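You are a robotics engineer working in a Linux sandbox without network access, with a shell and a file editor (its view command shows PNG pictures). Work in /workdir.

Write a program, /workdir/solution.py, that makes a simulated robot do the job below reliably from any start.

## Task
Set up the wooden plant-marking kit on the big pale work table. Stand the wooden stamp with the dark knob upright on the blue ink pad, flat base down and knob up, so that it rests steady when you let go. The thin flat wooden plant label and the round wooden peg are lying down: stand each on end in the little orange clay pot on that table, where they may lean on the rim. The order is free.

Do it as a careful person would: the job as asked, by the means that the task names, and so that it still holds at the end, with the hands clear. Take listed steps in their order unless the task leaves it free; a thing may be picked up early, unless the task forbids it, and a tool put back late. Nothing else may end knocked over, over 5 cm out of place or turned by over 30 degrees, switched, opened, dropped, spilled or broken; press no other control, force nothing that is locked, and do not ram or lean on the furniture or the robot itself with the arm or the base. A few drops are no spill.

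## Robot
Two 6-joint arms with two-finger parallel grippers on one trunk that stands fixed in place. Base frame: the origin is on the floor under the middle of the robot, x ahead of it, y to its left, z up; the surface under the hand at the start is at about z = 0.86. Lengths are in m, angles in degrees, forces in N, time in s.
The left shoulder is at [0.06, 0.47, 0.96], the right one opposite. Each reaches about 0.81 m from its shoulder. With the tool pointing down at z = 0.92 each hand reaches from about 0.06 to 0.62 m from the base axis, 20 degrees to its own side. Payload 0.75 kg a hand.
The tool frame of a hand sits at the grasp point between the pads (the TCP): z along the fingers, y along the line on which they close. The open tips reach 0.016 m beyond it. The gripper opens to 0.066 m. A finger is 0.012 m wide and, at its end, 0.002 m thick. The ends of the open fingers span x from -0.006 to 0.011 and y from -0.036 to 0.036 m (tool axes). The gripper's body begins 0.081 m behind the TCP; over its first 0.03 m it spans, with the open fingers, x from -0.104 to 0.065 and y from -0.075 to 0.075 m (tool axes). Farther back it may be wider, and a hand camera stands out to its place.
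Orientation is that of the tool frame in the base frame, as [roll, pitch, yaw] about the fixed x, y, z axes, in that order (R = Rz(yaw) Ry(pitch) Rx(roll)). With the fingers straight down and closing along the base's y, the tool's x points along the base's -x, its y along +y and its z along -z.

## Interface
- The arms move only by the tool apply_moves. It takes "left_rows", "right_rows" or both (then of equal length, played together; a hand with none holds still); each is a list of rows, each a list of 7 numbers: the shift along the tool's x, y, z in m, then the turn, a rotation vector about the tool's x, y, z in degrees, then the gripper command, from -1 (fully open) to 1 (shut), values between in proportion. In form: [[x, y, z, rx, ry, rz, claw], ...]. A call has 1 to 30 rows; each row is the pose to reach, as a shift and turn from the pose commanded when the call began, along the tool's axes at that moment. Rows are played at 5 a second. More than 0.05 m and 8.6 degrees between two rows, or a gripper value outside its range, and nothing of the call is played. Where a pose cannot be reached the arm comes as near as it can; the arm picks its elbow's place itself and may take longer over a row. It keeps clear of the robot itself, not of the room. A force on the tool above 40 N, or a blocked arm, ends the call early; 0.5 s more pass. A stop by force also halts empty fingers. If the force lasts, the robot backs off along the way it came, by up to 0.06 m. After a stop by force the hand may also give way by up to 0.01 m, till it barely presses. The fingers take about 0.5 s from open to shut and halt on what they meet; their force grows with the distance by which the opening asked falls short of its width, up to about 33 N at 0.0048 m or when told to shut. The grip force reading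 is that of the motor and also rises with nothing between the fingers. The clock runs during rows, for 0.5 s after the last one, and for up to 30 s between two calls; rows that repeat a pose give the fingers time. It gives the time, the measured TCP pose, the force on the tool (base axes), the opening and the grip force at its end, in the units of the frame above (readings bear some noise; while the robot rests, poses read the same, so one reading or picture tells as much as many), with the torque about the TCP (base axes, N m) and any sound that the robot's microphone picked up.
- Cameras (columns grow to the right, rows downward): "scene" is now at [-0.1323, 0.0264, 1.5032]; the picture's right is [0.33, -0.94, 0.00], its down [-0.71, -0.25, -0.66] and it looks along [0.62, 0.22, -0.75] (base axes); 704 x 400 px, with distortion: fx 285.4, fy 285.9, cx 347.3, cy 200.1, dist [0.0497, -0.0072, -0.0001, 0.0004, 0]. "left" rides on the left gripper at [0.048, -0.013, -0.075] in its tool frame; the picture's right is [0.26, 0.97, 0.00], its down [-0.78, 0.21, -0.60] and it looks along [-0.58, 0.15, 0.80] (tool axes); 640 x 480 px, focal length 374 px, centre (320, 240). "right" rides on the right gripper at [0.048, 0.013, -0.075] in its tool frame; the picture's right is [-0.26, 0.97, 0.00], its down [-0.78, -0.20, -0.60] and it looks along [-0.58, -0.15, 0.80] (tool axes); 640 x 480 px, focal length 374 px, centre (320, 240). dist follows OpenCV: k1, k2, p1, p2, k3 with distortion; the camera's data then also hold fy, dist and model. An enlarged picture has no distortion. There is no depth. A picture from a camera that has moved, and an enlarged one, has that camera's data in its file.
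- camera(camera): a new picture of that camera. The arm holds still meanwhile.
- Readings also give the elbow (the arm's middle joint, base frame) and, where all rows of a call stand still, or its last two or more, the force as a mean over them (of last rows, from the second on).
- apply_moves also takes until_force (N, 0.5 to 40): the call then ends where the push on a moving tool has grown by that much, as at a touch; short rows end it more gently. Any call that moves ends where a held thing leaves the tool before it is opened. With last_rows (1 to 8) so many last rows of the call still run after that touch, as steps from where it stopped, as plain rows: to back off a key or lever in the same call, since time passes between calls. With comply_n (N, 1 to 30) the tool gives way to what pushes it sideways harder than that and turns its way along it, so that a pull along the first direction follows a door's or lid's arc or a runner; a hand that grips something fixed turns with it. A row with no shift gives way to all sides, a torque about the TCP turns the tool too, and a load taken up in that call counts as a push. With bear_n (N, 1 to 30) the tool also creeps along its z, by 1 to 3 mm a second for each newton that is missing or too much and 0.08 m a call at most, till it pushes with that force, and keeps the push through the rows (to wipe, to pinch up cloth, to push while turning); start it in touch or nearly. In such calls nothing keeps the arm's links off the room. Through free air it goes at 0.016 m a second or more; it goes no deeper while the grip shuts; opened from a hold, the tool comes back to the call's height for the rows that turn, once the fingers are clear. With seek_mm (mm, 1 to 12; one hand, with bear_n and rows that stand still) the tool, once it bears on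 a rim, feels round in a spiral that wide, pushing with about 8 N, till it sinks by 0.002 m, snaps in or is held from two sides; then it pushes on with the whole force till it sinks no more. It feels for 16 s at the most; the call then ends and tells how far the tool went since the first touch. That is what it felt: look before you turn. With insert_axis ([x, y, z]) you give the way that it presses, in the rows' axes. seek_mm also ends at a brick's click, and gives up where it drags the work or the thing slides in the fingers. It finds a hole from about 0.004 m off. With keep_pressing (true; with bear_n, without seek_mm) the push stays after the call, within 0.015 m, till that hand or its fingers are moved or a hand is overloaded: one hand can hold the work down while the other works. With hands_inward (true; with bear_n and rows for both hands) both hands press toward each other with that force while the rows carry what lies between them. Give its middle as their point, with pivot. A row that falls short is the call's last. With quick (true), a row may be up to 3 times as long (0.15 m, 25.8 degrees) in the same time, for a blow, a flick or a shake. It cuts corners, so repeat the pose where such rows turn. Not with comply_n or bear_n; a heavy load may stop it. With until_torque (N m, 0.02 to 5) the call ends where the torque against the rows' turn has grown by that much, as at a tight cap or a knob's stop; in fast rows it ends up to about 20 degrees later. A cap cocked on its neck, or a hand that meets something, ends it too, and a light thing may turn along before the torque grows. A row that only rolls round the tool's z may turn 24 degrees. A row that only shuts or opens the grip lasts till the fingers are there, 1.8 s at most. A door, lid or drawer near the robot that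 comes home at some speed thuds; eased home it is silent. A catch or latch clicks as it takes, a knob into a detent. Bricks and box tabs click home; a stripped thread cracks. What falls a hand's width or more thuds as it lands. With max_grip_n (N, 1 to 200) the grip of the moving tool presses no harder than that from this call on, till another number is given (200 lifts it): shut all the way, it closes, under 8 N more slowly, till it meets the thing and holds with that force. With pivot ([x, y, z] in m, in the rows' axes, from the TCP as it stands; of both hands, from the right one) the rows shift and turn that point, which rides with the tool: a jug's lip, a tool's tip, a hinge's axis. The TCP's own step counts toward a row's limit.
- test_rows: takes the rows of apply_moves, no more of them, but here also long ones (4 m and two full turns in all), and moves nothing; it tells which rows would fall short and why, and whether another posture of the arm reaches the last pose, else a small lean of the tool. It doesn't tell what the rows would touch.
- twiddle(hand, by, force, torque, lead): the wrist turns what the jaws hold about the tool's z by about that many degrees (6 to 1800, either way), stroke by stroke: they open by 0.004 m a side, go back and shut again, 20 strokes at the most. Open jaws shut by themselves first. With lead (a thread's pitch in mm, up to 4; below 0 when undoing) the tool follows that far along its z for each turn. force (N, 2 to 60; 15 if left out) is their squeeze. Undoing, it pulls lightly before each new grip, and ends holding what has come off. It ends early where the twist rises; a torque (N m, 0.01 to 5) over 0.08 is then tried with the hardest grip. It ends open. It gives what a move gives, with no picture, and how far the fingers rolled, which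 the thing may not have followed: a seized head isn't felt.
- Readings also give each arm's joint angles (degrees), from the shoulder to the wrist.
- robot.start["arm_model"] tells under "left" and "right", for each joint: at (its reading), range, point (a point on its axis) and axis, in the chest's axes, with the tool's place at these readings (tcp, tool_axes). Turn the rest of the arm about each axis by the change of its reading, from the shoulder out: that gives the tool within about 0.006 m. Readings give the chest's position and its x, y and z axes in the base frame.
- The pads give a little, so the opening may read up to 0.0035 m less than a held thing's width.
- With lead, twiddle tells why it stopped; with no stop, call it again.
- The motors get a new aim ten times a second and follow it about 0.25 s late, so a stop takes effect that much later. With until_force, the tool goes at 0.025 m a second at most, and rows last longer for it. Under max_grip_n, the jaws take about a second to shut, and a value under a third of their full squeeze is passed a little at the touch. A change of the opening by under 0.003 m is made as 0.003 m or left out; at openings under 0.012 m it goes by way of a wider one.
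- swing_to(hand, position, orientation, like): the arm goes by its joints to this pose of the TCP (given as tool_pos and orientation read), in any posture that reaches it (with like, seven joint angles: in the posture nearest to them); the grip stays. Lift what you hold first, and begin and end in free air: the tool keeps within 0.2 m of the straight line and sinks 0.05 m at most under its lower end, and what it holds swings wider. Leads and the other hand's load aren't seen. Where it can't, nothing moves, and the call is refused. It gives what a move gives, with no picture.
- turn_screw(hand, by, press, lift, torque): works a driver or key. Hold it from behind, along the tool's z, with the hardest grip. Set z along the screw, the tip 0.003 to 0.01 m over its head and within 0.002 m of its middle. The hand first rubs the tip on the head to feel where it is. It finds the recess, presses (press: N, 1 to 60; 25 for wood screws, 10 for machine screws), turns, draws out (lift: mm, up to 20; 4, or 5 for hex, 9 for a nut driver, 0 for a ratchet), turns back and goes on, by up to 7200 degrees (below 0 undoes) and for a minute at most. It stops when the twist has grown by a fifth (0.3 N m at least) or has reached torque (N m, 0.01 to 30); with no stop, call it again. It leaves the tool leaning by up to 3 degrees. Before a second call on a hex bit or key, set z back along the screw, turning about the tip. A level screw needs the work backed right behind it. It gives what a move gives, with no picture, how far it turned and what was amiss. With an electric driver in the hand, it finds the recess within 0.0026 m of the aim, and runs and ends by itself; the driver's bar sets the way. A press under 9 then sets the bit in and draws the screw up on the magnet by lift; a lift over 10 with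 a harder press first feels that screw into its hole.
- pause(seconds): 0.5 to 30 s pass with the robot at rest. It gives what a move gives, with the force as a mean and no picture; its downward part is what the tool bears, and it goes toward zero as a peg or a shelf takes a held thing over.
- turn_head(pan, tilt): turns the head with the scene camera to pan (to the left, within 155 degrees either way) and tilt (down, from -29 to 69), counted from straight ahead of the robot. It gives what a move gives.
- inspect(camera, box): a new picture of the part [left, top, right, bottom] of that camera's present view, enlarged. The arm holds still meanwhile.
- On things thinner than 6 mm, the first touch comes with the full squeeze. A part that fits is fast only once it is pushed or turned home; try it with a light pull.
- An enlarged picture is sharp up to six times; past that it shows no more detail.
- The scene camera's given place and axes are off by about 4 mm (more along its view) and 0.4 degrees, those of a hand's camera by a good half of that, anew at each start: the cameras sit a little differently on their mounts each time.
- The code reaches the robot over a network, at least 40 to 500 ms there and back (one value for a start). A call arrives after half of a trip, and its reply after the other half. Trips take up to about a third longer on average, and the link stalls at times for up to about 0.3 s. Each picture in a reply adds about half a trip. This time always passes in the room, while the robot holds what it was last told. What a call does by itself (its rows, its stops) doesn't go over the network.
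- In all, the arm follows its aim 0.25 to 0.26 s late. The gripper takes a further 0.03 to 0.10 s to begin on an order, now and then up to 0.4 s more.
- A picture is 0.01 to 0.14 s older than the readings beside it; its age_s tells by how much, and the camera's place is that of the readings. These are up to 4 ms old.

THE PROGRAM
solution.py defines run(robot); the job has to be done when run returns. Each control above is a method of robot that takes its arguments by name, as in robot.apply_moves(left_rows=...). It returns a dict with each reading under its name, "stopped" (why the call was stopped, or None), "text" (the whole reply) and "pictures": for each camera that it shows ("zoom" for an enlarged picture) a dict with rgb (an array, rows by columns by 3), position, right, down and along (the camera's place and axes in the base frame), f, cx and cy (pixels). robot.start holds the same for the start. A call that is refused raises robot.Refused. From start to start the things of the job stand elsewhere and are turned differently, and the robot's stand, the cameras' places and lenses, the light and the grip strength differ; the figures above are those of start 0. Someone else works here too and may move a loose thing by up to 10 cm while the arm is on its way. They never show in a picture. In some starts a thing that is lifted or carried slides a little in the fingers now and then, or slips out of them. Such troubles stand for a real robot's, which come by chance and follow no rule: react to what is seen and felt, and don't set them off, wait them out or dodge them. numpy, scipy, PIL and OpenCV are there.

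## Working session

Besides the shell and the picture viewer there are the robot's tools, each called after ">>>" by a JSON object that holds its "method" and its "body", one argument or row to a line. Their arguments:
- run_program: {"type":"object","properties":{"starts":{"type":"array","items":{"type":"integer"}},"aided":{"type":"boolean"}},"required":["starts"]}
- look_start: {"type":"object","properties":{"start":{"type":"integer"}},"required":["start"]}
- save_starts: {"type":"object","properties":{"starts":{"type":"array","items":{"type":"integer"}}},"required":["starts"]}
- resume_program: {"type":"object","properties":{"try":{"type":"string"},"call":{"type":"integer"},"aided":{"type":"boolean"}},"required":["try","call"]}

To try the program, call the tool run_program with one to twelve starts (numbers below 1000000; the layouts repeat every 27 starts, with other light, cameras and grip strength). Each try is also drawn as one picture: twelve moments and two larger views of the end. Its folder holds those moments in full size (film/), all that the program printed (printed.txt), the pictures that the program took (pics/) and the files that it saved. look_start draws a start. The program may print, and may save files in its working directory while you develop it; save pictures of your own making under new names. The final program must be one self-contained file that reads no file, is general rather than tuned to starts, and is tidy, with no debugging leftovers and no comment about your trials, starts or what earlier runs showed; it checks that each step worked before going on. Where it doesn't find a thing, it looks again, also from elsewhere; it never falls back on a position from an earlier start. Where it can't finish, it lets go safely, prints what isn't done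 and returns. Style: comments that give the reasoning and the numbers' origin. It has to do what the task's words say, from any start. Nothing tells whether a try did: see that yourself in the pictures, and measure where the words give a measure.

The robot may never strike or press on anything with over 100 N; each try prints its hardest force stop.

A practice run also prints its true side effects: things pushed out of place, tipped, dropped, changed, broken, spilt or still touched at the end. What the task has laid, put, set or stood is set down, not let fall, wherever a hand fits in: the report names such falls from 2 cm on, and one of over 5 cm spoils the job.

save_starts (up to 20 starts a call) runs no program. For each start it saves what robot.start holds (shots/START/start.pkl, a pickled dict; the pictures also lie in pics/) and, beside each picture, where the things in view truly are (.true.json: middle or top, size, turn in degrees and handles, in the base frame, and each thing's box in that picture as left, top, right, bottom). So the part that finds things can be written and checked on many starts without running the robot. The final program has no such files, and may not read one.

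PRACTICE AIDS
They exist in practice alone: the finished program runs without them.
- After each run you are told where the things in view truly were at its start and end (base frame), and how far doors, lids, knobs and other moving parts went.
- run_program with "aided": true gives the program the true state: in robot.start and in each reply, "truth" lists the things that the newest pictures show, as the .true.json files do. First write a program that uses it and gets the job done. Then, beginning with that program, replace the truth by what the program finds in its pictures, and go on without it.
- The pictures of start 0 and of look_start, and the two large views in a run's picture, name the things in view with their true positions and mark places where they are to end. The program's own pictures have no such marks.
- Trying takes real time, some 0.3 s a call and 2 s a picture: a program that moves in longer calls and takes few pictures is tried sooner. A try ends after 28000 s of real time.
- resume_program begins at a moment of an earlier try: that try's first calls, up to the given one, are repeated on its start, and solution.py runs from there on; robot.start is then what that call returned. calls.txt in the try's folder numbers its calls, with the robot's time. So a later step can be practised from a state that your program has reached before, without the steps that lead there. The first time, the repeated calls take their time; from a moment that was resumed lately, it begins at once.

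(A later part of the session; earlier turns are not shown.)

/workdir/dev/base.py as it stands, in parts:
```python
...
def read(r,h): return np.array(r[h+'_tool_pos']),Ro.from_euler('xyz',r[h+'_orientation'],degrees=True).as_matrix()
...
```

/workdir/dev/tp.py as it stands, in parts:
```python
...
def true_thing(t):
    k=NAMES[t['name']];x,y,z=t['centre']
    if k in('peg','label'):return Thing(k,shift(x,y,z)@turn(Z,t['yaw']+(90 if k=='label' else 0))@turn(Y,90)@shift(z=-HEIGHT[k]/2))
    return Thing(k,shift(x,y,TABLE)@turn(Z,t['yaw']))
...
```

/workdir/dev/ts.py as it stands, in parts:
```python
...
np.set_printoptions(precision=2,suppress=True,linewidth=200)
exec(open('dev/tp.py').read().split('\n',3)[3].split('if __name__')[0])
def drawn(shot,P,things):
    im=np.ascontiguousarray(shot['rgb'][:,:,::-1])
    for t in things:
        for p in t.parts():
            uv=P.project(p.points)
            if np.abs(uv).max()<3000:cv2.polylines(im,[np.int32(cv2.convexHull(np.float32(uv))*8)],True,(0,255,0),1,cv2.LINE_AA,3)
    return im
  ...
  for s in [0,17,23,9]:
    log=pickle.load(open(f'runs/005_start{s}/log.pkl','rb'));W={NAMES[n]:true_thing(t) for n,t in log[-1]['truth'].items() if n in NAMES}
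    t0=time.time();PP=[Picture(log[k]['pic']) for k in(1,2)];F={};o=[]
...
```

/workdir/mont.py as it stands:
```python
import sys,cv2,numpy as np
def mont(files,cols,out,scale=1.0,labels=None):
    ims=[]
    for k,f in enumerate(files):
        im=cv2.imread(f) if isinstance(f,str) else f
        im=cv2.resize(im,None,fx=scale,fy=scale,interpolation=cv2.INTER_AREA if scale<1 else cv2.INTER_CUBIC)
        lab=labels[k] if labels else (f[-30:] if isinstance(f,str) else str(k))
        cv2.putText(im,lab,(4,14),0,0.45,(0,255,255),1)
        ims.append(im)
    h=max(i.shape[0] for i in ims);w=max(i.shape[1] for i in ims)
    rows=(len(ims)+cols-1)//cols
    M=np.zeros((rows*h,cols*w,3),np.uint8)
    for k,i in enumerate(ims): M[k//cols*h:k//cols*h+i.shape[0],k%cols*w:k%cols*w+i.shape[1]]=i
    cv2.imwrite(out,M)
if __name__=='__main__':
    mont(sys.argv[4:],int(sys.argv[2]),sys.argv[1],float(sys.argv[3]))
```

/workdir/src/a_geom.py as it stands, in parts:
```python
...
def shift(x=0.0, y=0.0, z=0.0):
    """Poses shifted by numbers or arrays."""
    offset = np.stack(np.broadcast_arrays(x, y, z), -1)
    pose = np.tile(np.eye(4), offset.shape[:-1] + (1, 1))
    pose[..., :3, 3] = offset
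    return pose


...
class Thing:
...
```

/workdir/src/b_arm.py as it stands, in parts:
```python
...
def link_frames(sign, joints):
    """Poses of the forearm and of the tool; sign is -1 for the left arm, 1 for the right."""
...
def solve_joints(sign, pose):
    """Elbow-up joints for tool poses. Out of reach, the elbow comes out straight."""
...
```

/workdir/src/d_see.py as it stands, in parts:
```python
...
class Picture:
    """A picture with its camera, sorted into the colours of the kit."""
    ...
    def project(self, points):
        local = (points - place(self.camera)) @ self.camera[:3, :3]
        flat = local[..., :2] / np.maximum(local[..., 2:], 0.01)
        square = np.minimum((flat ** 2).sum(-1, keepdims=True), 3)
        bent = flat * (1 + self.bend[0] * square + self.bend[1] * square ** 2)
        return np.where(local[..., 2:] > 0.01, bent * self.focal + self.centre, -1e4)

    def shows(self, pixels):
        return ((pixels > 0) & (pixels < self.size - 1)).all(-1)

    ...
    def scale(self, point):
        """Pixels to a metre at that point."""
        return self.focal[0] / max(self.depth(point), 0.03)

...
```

```bash
cd /workdir && head -50 runs/007_start0/events.txt | cut -c1-170; tail -1 runs/007_start0/events.txt; wc -l src/*; ls runs/007_start0/pics | grep png | head -40 | tr '\n' ' '
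```

```text
  1   4.1 travel left [-23. -26.  95.   0. 110. -23.] miss [-1.2  0.1  0.1  0.9 -0.1 -0.8] open 0.0660
  3  10.5 travel right [-23. -26.  95.   0. 110. -23.] miss [-2.2  0.   0.1  1.2  0.  -1.8] open 0.0660
  7  11.9 find_machines back 0.648
  8  11.9 find pad [562.9 153.5 867.5] lean 0
  9  11.9 find pot [372.1 102.1 894. ] lean 0
 10  11.9 find stamp [330.4 247.6 872.1] lean 86
 11  11.9 find peg [380.8 -82.5 867. ] lean 90
 12  11.9 find label [270.  -15.6 862. ] lean 90
 12  11.9 plan_transfer left stamp cost 0.7 tilt 28
 12  11.9 plan_transfer right stamp cost inf tilt 10
 14  22.5 travel left [ 74. -21. 127. -37.  74. -18.] miss [ 0.2 -0.4 -0.1 -1.1  0.2  0.9] open 0.0660
 15  22.5 look left stamp ['label', 'pad', 'peg', 'pot'] [16.   7.5  3.8] mm [ 2.5 -2.3 -1.6] deg
 15  22.5 PRINT Trying again: the stamp is not where it was.
 17  29.4 travel left [-23. -28.  97.   0. 111. -23.] miss [-0.5 -0.5  0.2  1.4 -0.  -0.4] open 0.0660
 19  29.4 find pad [562.9 153.5 867.5] lean 0
 19  29.4 find pot [372.1 102.1 894. ] lean 0
 19  29.4 find stamp [330.4 247.6 872.1] lean 86
 19  29.4 find peg [380.8 -82.5 867. ] lean 90
 19  29.4 find label [270.  -15.6 862. ] lean 90
 19  29.4 plan_transfer left stamp cost 0.7 tilt 28
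 19  29.4 plan_transfer right stamp cost inf tilt 10
 21  38.3 travel left [ 82. -10. 113. -36.  91. -15.] miss [-0.1  0.3 -0.  -0.1 -0.  -0.4] open 0.0660
 22  38.3 look left stamp ['label', 'pad', 'peg', 'pot'] [-0.8  0.1  0.5] mm [-0.1 -0.  -0.2] deg
 22  38.3 PRINT Trying again: the stamp is not where it was.
 24  45.3 travel left [-23. -28.  97.   0. 111. -23.] miss [-0.2  0.3 -0.   0.2  0.1 -0.4] open 0.0660
 26  45.3 find pad [562.9 153.5 867.5] lean 0
 26  45.3 find pot [372.1 102.1 894. ] lean 0
 26  45.3 find stamp [330.4 247.6 872.1] lean 86
 26  45.3 find peg [380.8 -82.5 867. ] lean 90
 26  45.3 find label [270.  -15.6 862. ] lean 90
 26  45.3 plan_transfer left stamp cost 0.7 tilt 28
 26  45.3 plan_transfer right stamp cost inf tilt 10
 27  51.4 travel left [ 68. -14. 110. -23.  86.   4.] miss [-0.  -0.7  0.6  0.2 -0.3  0.1] open 0.0660
 28  51.4 look left stamp ['label', 'pad', 'peg', 'pot'] [0.  0.3 0.7] mm [-0.1 -0.1 -0.2] deg
 28  51.4 PRINT Trying again: the stamp is not where it was.
 29  55.9 travel left [-23. -28.  97.   0. 111. -23.] miss [ 0.2 -0.4  0.6 -0.1 -0.4  0.2] open 0.0660
 31  55.9 find pad [562.9 153.5 867.5] lean 0
 31  55.9 find pot [372.1 102.1 894. ] lean 0
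 31  55.9 find stamp [330.4 247.6 872.1] lean 86
 31  55.9 find peg [380.8 -82.5 867. ] lean 90
 31  55.9 find label [270.  -15.6 862. ] lean 90
 31  55.9 plan_transfer left peg cost 2.1 tilt 28
 31  55.9 plan_transfer right peg cost 1.3 tilt 20
 33  65.4 travel right [ 76.  33.  57. -34. 104.  11.] miss [ 0.2 -0.4 -0.7 -1.   0.3 -0. ] open 0.0660
 34  65.4 look right peg ['label', 'pad', 'peg', 'pot'] [ 6.4 10.5  5.6] mm [-2.7 -2.3  5.8] deg
 36  73.1 travel right [37. 32. 73. 20. 79. 79.] miss [ 0.8  0.5  0.1  0.4 -0.6 -0.3] open 0.0660
 37  74.6 grip 0.040 -> 0.0400 0.0 N
 38  74.6 look right peg ['peg'] [6.  4.3 3.1] mm [ 0.8  0.2 -0.6] deg
 39  76.2 settle [ 412.5 -115.6  885.9] miss [-1.8  2.  -0.3] mm [-0.2  0.6 -0.3] deg
 40  76.2 look right peg ['peg'] [0.3 0.6 2.5] mm [ 0.2  0.2 -0.1] deg
446 690.4 cpu 53
  185 src/a_geom.py
  211 src/b_arm.py
  188 src/c_plan.py
  327 src/d_see.py
  400 src/e_job.py
 1311 total
000_left.png 000_right.png 000_scene.png 006_scene.png 007_zoom.png 008_zoom.png 009_zoom.png 010_zoom.png 011_zoom.png 012_zoom.png 013_zoom.png 017_left.png 021_zoom.png 022_zoom.png 026_left.png 030_zoom.png 031_zoom.png 034_left.png 036_zoom.png 037_zoom.png 041_right.png 046_right.png 049_right.png 060_right.png 061_zoom.png 065_zoom.png 066_zoom.png 070_right.png 071_zoom.png 075_zoom.png 076_zoom.png 080_right.png 081_zoom.png 085_zoom.png 086_zoom.png 090_right.png 091_zoom.png 095_zoom.png 096_zoom.png 098_right.png 
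```

```bash
cd /workdir && sed -n 51,85p runs/007_start0/events.txt | cut -c1-170; grep -n "search_pot" runs/007_start0/events.txt | head -5; cd runs/007_start0/pics; L=$(ls *.png | tail -2); python3 ../../../mont.py ../../../v/a.png 3 0.75 011_zoom.png 041_right.png 046_right.png 049_right.png 060_right.png 061_zoom.png $(ls *.png | tail -6)
```

```text
 41  77.4 settle [ 412.5 -115.6  881.9] miss [ 0.7 -0.3  0.2] mm [ 0.3  0.3 -0.3] deg
 44  80.2 lower True [-0.  -1.2 -1.2] mm [ 0.1 -0.  -0. ] deg F [-10.7, -5.5, 1.6]
 45  81.9 grip 0.000 -> 0.0108 32.7 N
 46  83.8 plan_goal cost 0.9 tilt 65
 48  90.2 travel right [ 76.  44.  45. -63.  70.  81.] miss [ 0.2 -0.1  0.3 -0.1 -0.3 -0.1] open 0.0108
 49  90.2 look right pot [] [0. 0. 0.] mm [0. 0. 0.] deg
 50  90.2 measure_hold tool frame foot [0. 0. 0.] mm [0. 0. 0.] deg, middle [0. 0. 0.]
 50  90.2 base_in_place False
 52  96.9 travel right [37. 30. 75. 20. 78. 79.] miss [ 0.2  0.1 -0.1 -0.2 -0.2 -0. ] open 0.0108
 54  96.9 find pot [372.1 102.1 894. ] lean 0
 54  96.9 plan_goal cost 0.9 tilt 65
 56 104.0 travel right [ 76.  44.  45. -63.  70.  81.] miss [-0.  -0.1  0.1  0.1 -0.1 -0. ] open 0.0108
 57 104.0 look right pot [] [0. 0. 0.] mm [0. 0. 0.] deg
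 58 104.0 measure_hold tool frame foot [0. 0. 0.] mm [0. 0. 0.] deg, middle [0. 0. 0.]
 58 104.0 base_in_place False
 60 110.7 travel right [37. 30. 75. 20. 78. 79.] miss [ 0.   0.3 -0.7 -0.   0.5  0.1] open 0.0108
 62 110.7 find pot [372.1 102.1 894. ] lean 0
 62 110.7 plan_goal cost 0.9 tilt 65
 64 118.3 travel right [ 76.  44.  45. -63.  70.  81.] miss [-0.1 -0.7  2.3 -0.6 -1.   1. ] open 0.0108
 65 118.3 look right pot [] [0. 0. 0.] mm [0. 0. 0.] deg
 66 118.3 measure_hold tool frame foot [0. 0. 0.] mm [0. 0. 0.] deg, middle [0. 0. 0.]
 66 118.3 base_in_place False
 68 125.0 travel right [37. 30. 75. 20. 78. 79.] miss [-0.1  0.8 -0.4 -0.   0.5 -0.9] open 0.0108
 70 125.0 find pot [372.1 102.1 894. ] lean 0
 70 125.0 plan_goal cost 0.9 tilt 65
 72 132.2 travel right [ 76.  44.  45. -63.  70.  81.] miss [ 0.2 -0.4  0.6  0.   0.2  0.4] open 0.0108
 73 132.2 look right pot [] [0. 0. 0.] mm [0. 0. 0.] deg
 74 132.2 measure_hold tool frame foot [0. 0. 0.] mm [0. 0. 0.] deg, middle [0. 0. 0.]
 74 132.2 base_in_place False
 76 138.8 travel right [37. 30. 75. 20. 78. 79.] miss [-0.2 -0.4  0.1  0.1  0.  -0.5] open 0.0108
 78 138.8 find pot [372.1 102.1 894. ] lean 0
 78 138.8 plan_goal cost 0.9 tilt 65
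 79 144.7 travel right [ 76.  44.  45. -63.  70.  81.] miss [-0.   0.   0.   0.7 -0.1  0.2] open 0.0108
 80 144.7 look right pot [] [0. 0. 0.] mm [0. 0. 0.] deg
 81 144.7 measure_hold tool frame foot [0. 0. 0.] mm [0. 0. 0.] deg, middle [0. 0. 0.]
112:126 206.6 search_pot peg [367.  114.1 917. ] lean 180 c0.02 s0.61
185:219 353.5 search_pot peg [367.  114.1 917. ] lean 180 c0.02 s0.61
258:310 500.0 search_pot peg [367.  114.1 917. ] lean 180 c0.02 s0.61
287:345 553.3 search_pot peg [369.7 117.5 909.7] lean 148 c0.59 s0.50
289:347 553.3 search_pot label [367.1 121.6 917.5] lean 33 c0.80 s0.67
```

View /workdir/v/a.png

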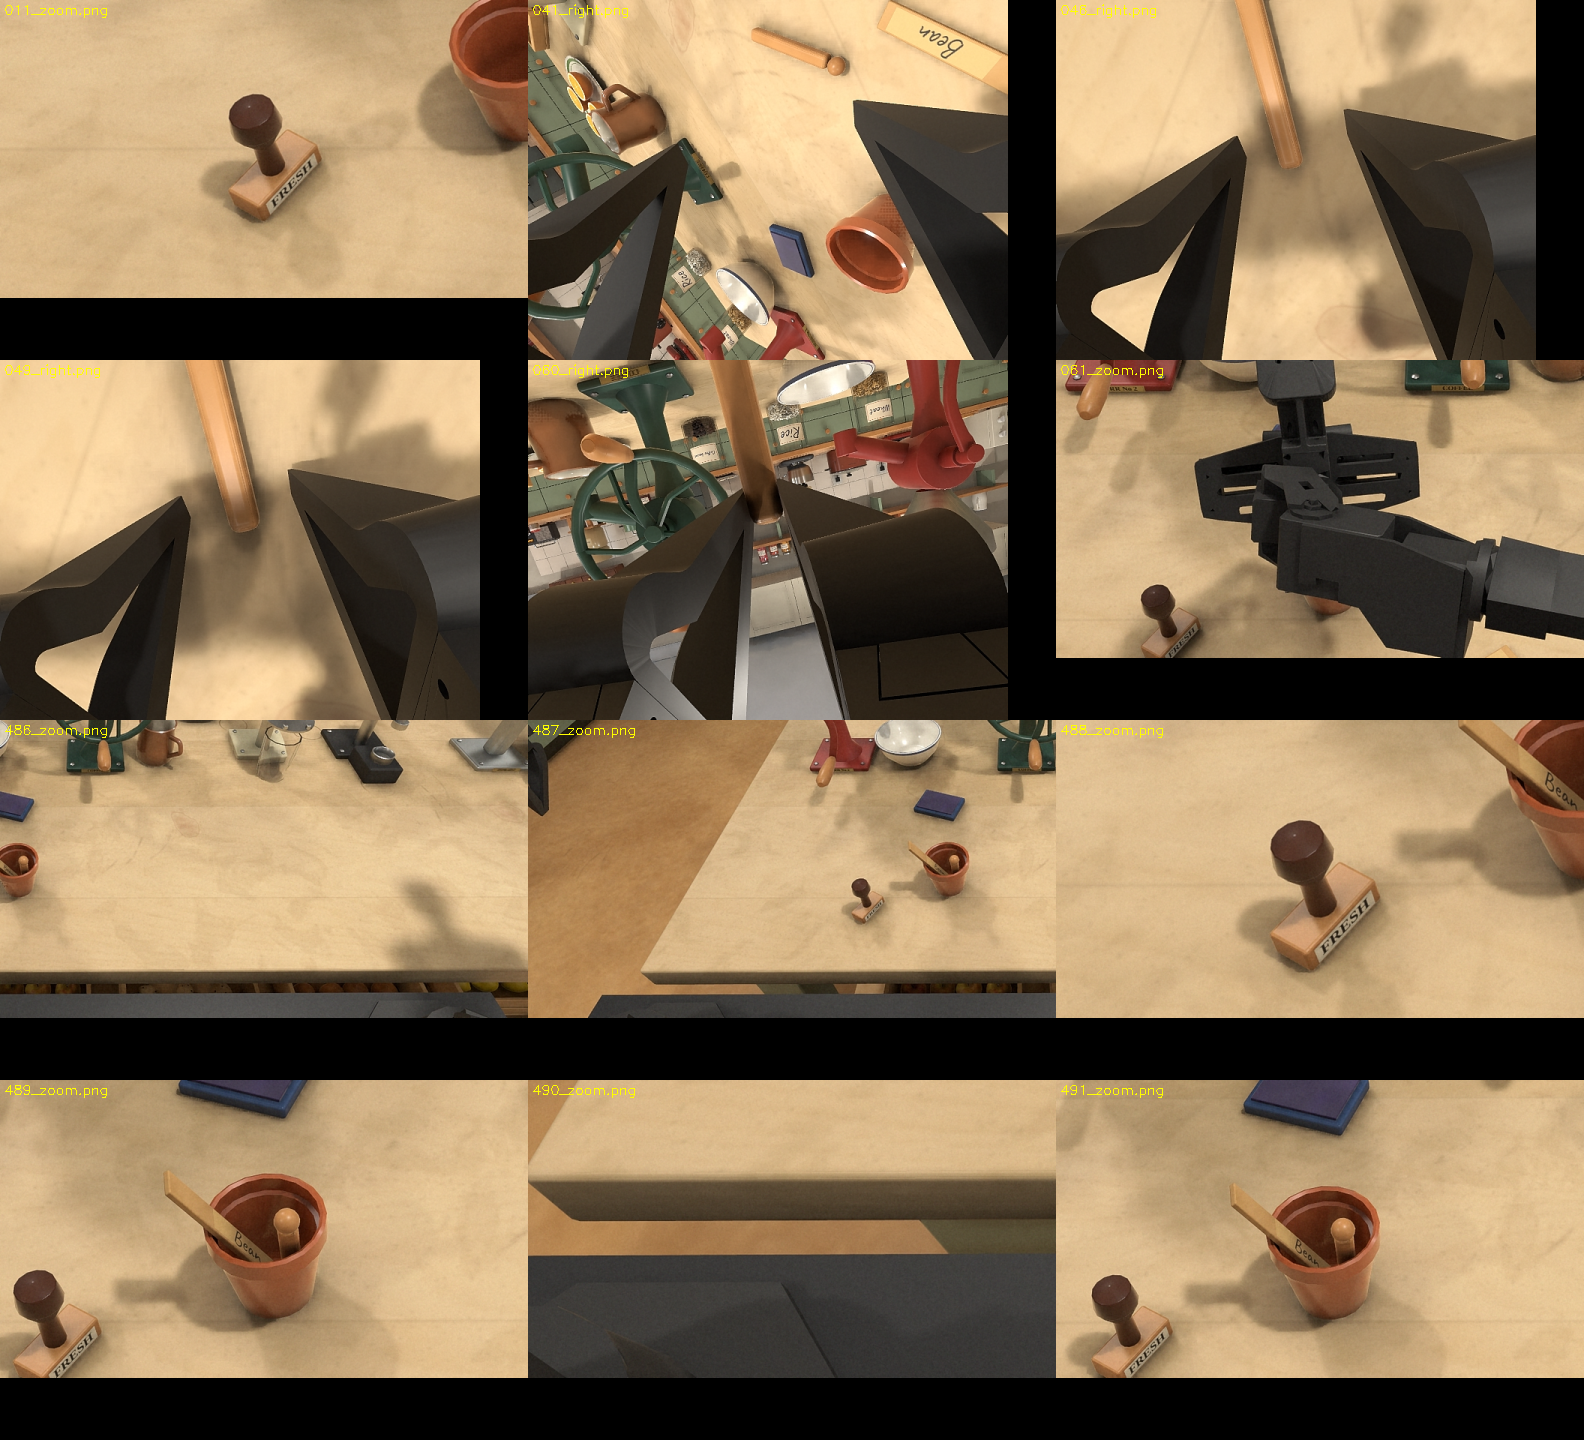

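```bash
cd /workdir && sed -n 262,286p runs/007_start0/events.txt | cut -c1-150; cat > dev/lib.py <<'E'
import sys,json,glob,pickle,time,os
sys.path.insert(0,'/workdir');from mont import mont
exec(''.join(open(f'/workdir/src/{f}.py').read() for f in('a_geom','b_arm','c_plan','d_see','e_job')))
np.set_printoptions(precision=2,suppress=True,linewidth=200)
exec(open('/workdir/dev/tp.py').read().split('\n',3)[3].split('if __name__')[0])
exec('def drawn'+open('/workdir/dev/ts.py').read().split('def drawn')[1].split('if __name__')[0])
def load(run):
    d=glob.glob(f'/workdir/runs/{run}*')[0];L=pickle.load(open(d+'/log.pkl','rb'));return {e['n']:e for e in L}
def shot(e):
    p=list(e['pics'].values())[0];return dict(p,rgb=cv2.imdecode(p['rgb'],1))
def picture(e):
    k=list(e['pics'])[0];C=np.eye(4)
    if k in('left','right'):
        a=e['arms'][k];sg=-1 if k=='left' else 1
        C=shift(*a['error'][6:])@link_frames(sg,solve_joints(sg,a['read'])+a['error'][:6])[1]@np.linalg.inv(a['read'])
    return Picture(shot(e),C)
def known(e):
    T={k:Thing(k,p) for k,p in e['things'].items()}
    for k,a in e['arms'].items():
        sg=-1 if k=='left' else 1
        if a['held']:T[a['held'][0]]=Thing(a['held'][0],shift(*a['error'][6:])@link_frames(sg,solve_joints(sg,a['read'])+a['error'][:6])[1]@a['held'][1])
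    return T
def ab(rgb):
    r,g,b=np.moveaxis(np.log(cv2.GaussianBlur(np.float32(rgb),(0,0),1)+4),-1,0);a=r-g;b=b-g;m=(g>np.percentile(g,60))
    a-=np.median(a[m]);b-=np.median(b[m])
    return [np.uint8(np.clip(128+x*500,0,255))[...,None].repeat(3,2) for x in(a,b)]
E
cat > dev/t1.py <<'E'
exec(open('dev/lib.py').read())
ims=[];L=load('007')
def add(s,P,t):
    u,v=P.project(t.middle);w=int(P.scale(t.middle)*.06)
    if not P.shows(np.array([u,v])):return
    for im in [s['rgb'][:,:,::-1].copy()]+ab(s['rgb']):ims.append(cv2.resize(cv2.getRectSubPix(im,(2*w,2*w),(u,v)),(180,180)))
T=known(L[15]);st=Thing('stamp',shift(.317,.24,.86))
for n in(7,10,15,22,28):add(shot(L[n]),picture(L[n]),st)
for n in(345,):add(shot(L[n]),picture(L[n]),T['pot'])
for s in [0,17,23,9]:
    log=pickle.load(open(f'runs/005_start{s}/log.pkl','rb'));t=true_thing(log[-1]['truth']['rubber stamp'])
    for k in(1,4,5):add(log[k]['pic'],Picture(log[k]['pic']),t)
mont(ims,9,'v/a.png',1,['']*len(ims))
E
python3 dev/t1.py
```

```text
311 500.0 plan_transfer right label cost 1.2 tilt 10
312 509.2 travel right [ 49.  10.  89.  22.  77. -18.] miss [ 0.  -0.   0.5 -0.3 -0.1  0.2] open 0.0658
313 509.2 look right label ['label', 'pad', 'peg', 'pot'] [-3.6 -4.   1.6] mm [-0.1 -0.8 -0.1] deg
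314 513.3 travel right [ 74.  44.  51.  -8.  91. -51.] miss [ 0.2  0.1 -0.2 -1.5  0.5  1.3] open 0.0658
315 514.8 grip 0.044 -> 0.0438 0.0 N
316 514.8 look right label ['label'] [5.7 0.3 0.4] mm [-0.3  0.3 -0. ] deg
319 518.5 settle [241.   25.5 886.2] miss [ 0.8 -0.1 -2.7] mm [-0.3 -0.3  0.1] deg
320 518.5 look right label ['label'] [ 0.4 -0.  -1.1] mm [0.  0.1 0.1] deg
320 518.5 settle [241.   25.5 882.2] miss [ 1.1 -0.1  0.2] mm [-0.2 -0.2  0.2] deg
324 522.5 lower True [-0.1 -1.  -2.1] mm [-0.2 -0.2  0.2] deg F [-2.5, -10.3, 1.0]
325 524.0 grip 0.000 -> 0.0168 33.3 N
326 525.9 plan_goal cost 0.9 tilt 75
327 530.5 travel right [ 46.  46.  46.  75.  68. -84.] miss [ 0.1  0.1 -0.7 -0.5  0.4  0.3] open 0.0168
328 530.5 look right pot [] [0. 0. 0.] mm [0. 0. 0.] deg
329 530.5 measure_hold tool frame foot [-2.9 -1.1  4.6] mm [-0.2 -1.  -0.3] deg, middle [-2.7 -0.9  3.6]
329 530.5 base_in_place True
330 532.0 settle [ 381.1  101.5 1062.4] miss [ 1.6  0.6 -0.5] mm [ 0.4  0.1 -0.1] deg
331 534.1 settle [381.1 101.5 987.4] miss [-0.4 -0.5  0.4] mm [-0.  -0.1 -0. ] deg
337 539.5 lower True [-0.1  0.6 -9.4] mm [ 0.2 -0.2  0. ] deg F [11.2, 10.3, -5.4]
338 541.0 grip 0.034 -> 0.0338 0.1 N
341 551.9 travel right [-24. -27.  97.   0. 110. -24.] miss [-2.7 -1.4  1.2  1.6 -0.5 -2.6] open 0.0338
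342 553.3 grip 0.066 -> 0.0658 0.1 N
344 553.3 find pad [562.9 153.5 867.5] lean 0
344 553.3 find pot [372.1 102.1 894. ] lean 0
344 553.3 find stamp [330.4 247.6 872.1] lean 86
```

View /workdir/v/a.png

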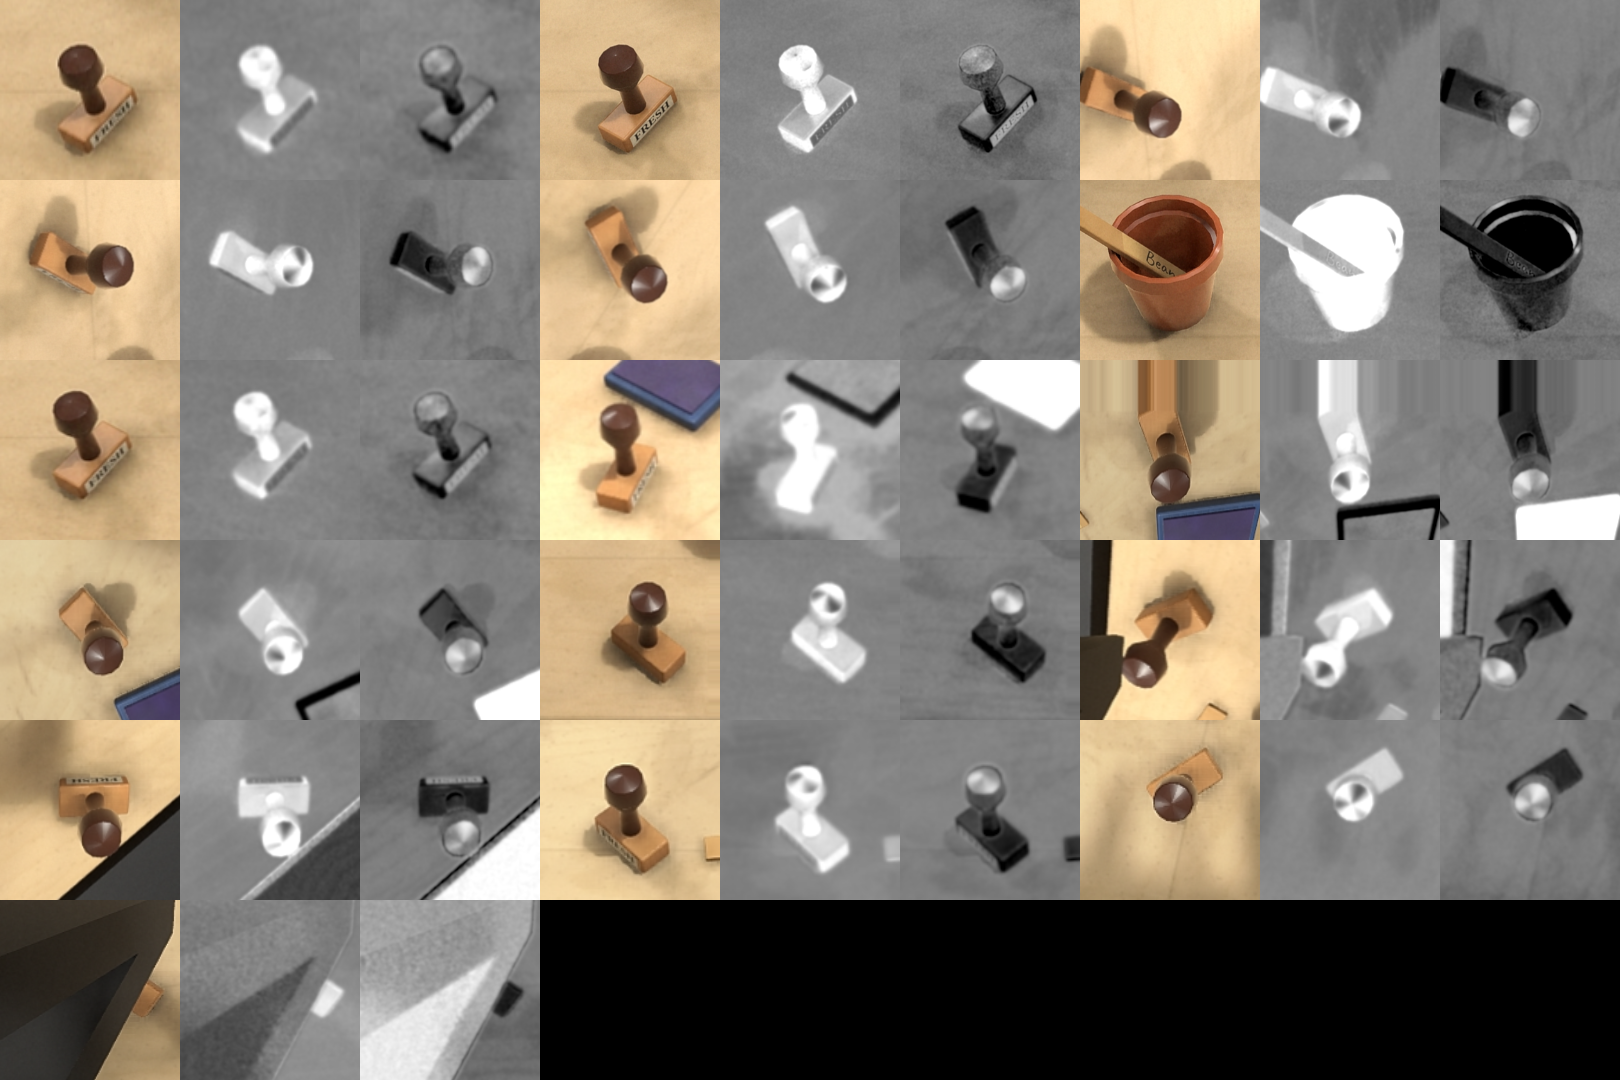

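```bash
cd /workdir && awk '$1>=369 && $1<=403' runs/007_start0/events.txt | cut -c1-150 | grep -v "find pad\|find stamp"
```

```text
369 590.0 search_pot peg [367.  114.1 917. ] lean 0 c0.08 s0.60
370 590.0 find peg [363.8 -62.4 867. ] lean 90
371 590.0 search_pot label [367.2 121.7 917.5] lean 33 c0.81 s0.67
371 590.0 find label [367.2 121.7 917.5] lean 33
371 590.0 plan_transfer left peg cost 8.1 tilt 28
371 590.0 plan_transfer right peg cost 6.9 tilt 20
373 602.5 travel left [ 88.  44.  50. -44.  91.  62.] miss [-0.   0.8 -0.4  0.   0.2 -0.5] open 0.0660
374 602.5 look left peg ['pad', 'peg', 'pot'] [ 2.  -2.7  0. ] mm [-0.2  0.3 -0.1] deg
375 605.6 travel left [ 65.  31.  76. -11.  47.  23.] miss [ 1.5  1.6 -0.1 -1.6 -0.   1.8] open 0.0660
376 607.1 grip 0.040 -> 0.0400 0.0 N
377 607.1 look left peg ['peg'] [ 1.7 -4.6 -3.4] mm [ 0.6  0.1 -0.1] deg
379 609.5 settle [344.  -40.7 887.6] miss [-0.   0.4 -2.6] mm [0.3 0.2 0. ] deg
380 609.5 look left peg ['peg'] [ 0.8 -0.3 -1.1] mm [ 0.  -0.2 -0.1] deg
380 609.5 settle [344.  -40.7 883.6] miss [0.8 0.1 0.2] mm [ 0.3  0.  -0.1] deg
385 614.3 lower True [ 0.9  0.3 -5.6] mm [-0.2 -0.1  0.4] deg F [-3.7, 9.3, 0.8]
386 615.8 grip 0.000 -> 0.0109 32.8 N
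387 617.7 plan_goal cost 7.3 tilt 67
389 625.2 travel left [ 76.  33.  68. -62. 106. -68.] miss [ 0.2 -0.4  0.3  0.2 -0.6 -0.1] open 0.0108
390 625.2 look left pot ['pad', 'pot'] [-0.2  2.8  1.9] mm [ 0.2 -0.2  0.2] deg
391 625.2 measure_hold tool frame foot [0. 0. 0.] mm [0. 0. 0.] deg, middle [0. 0. 0.]
391 625.2 base_in_place True
392 626.8 settle [ 348.8   89.1 1032.7] miss [-1.  -0.9 -1. ] mm [ 0.4 -0.2 -0.3] deg
394 629.8 settle [348.8  89.1 957.7] miss [ 0.3 -0.2 -0.4] mm [-0.1  0.1  0.5] deg
397 632.5 lower True [-0.1 -0.6 -2.6] mm [-0.  -0.  -0.2] deg F [-1.0, 1.7, 3.2]
398 634.0 grip 0.030 -> 0.0298 0.1 N
401 644.1 travel left [-24. -28.  95.   0. 113. -24.] miss [-1.5 -1.1  0.2  1.4 -0.1 -1.5] open 0.0298
402 645.6 grip 0.066 -> 0.0658 0.0 N
```

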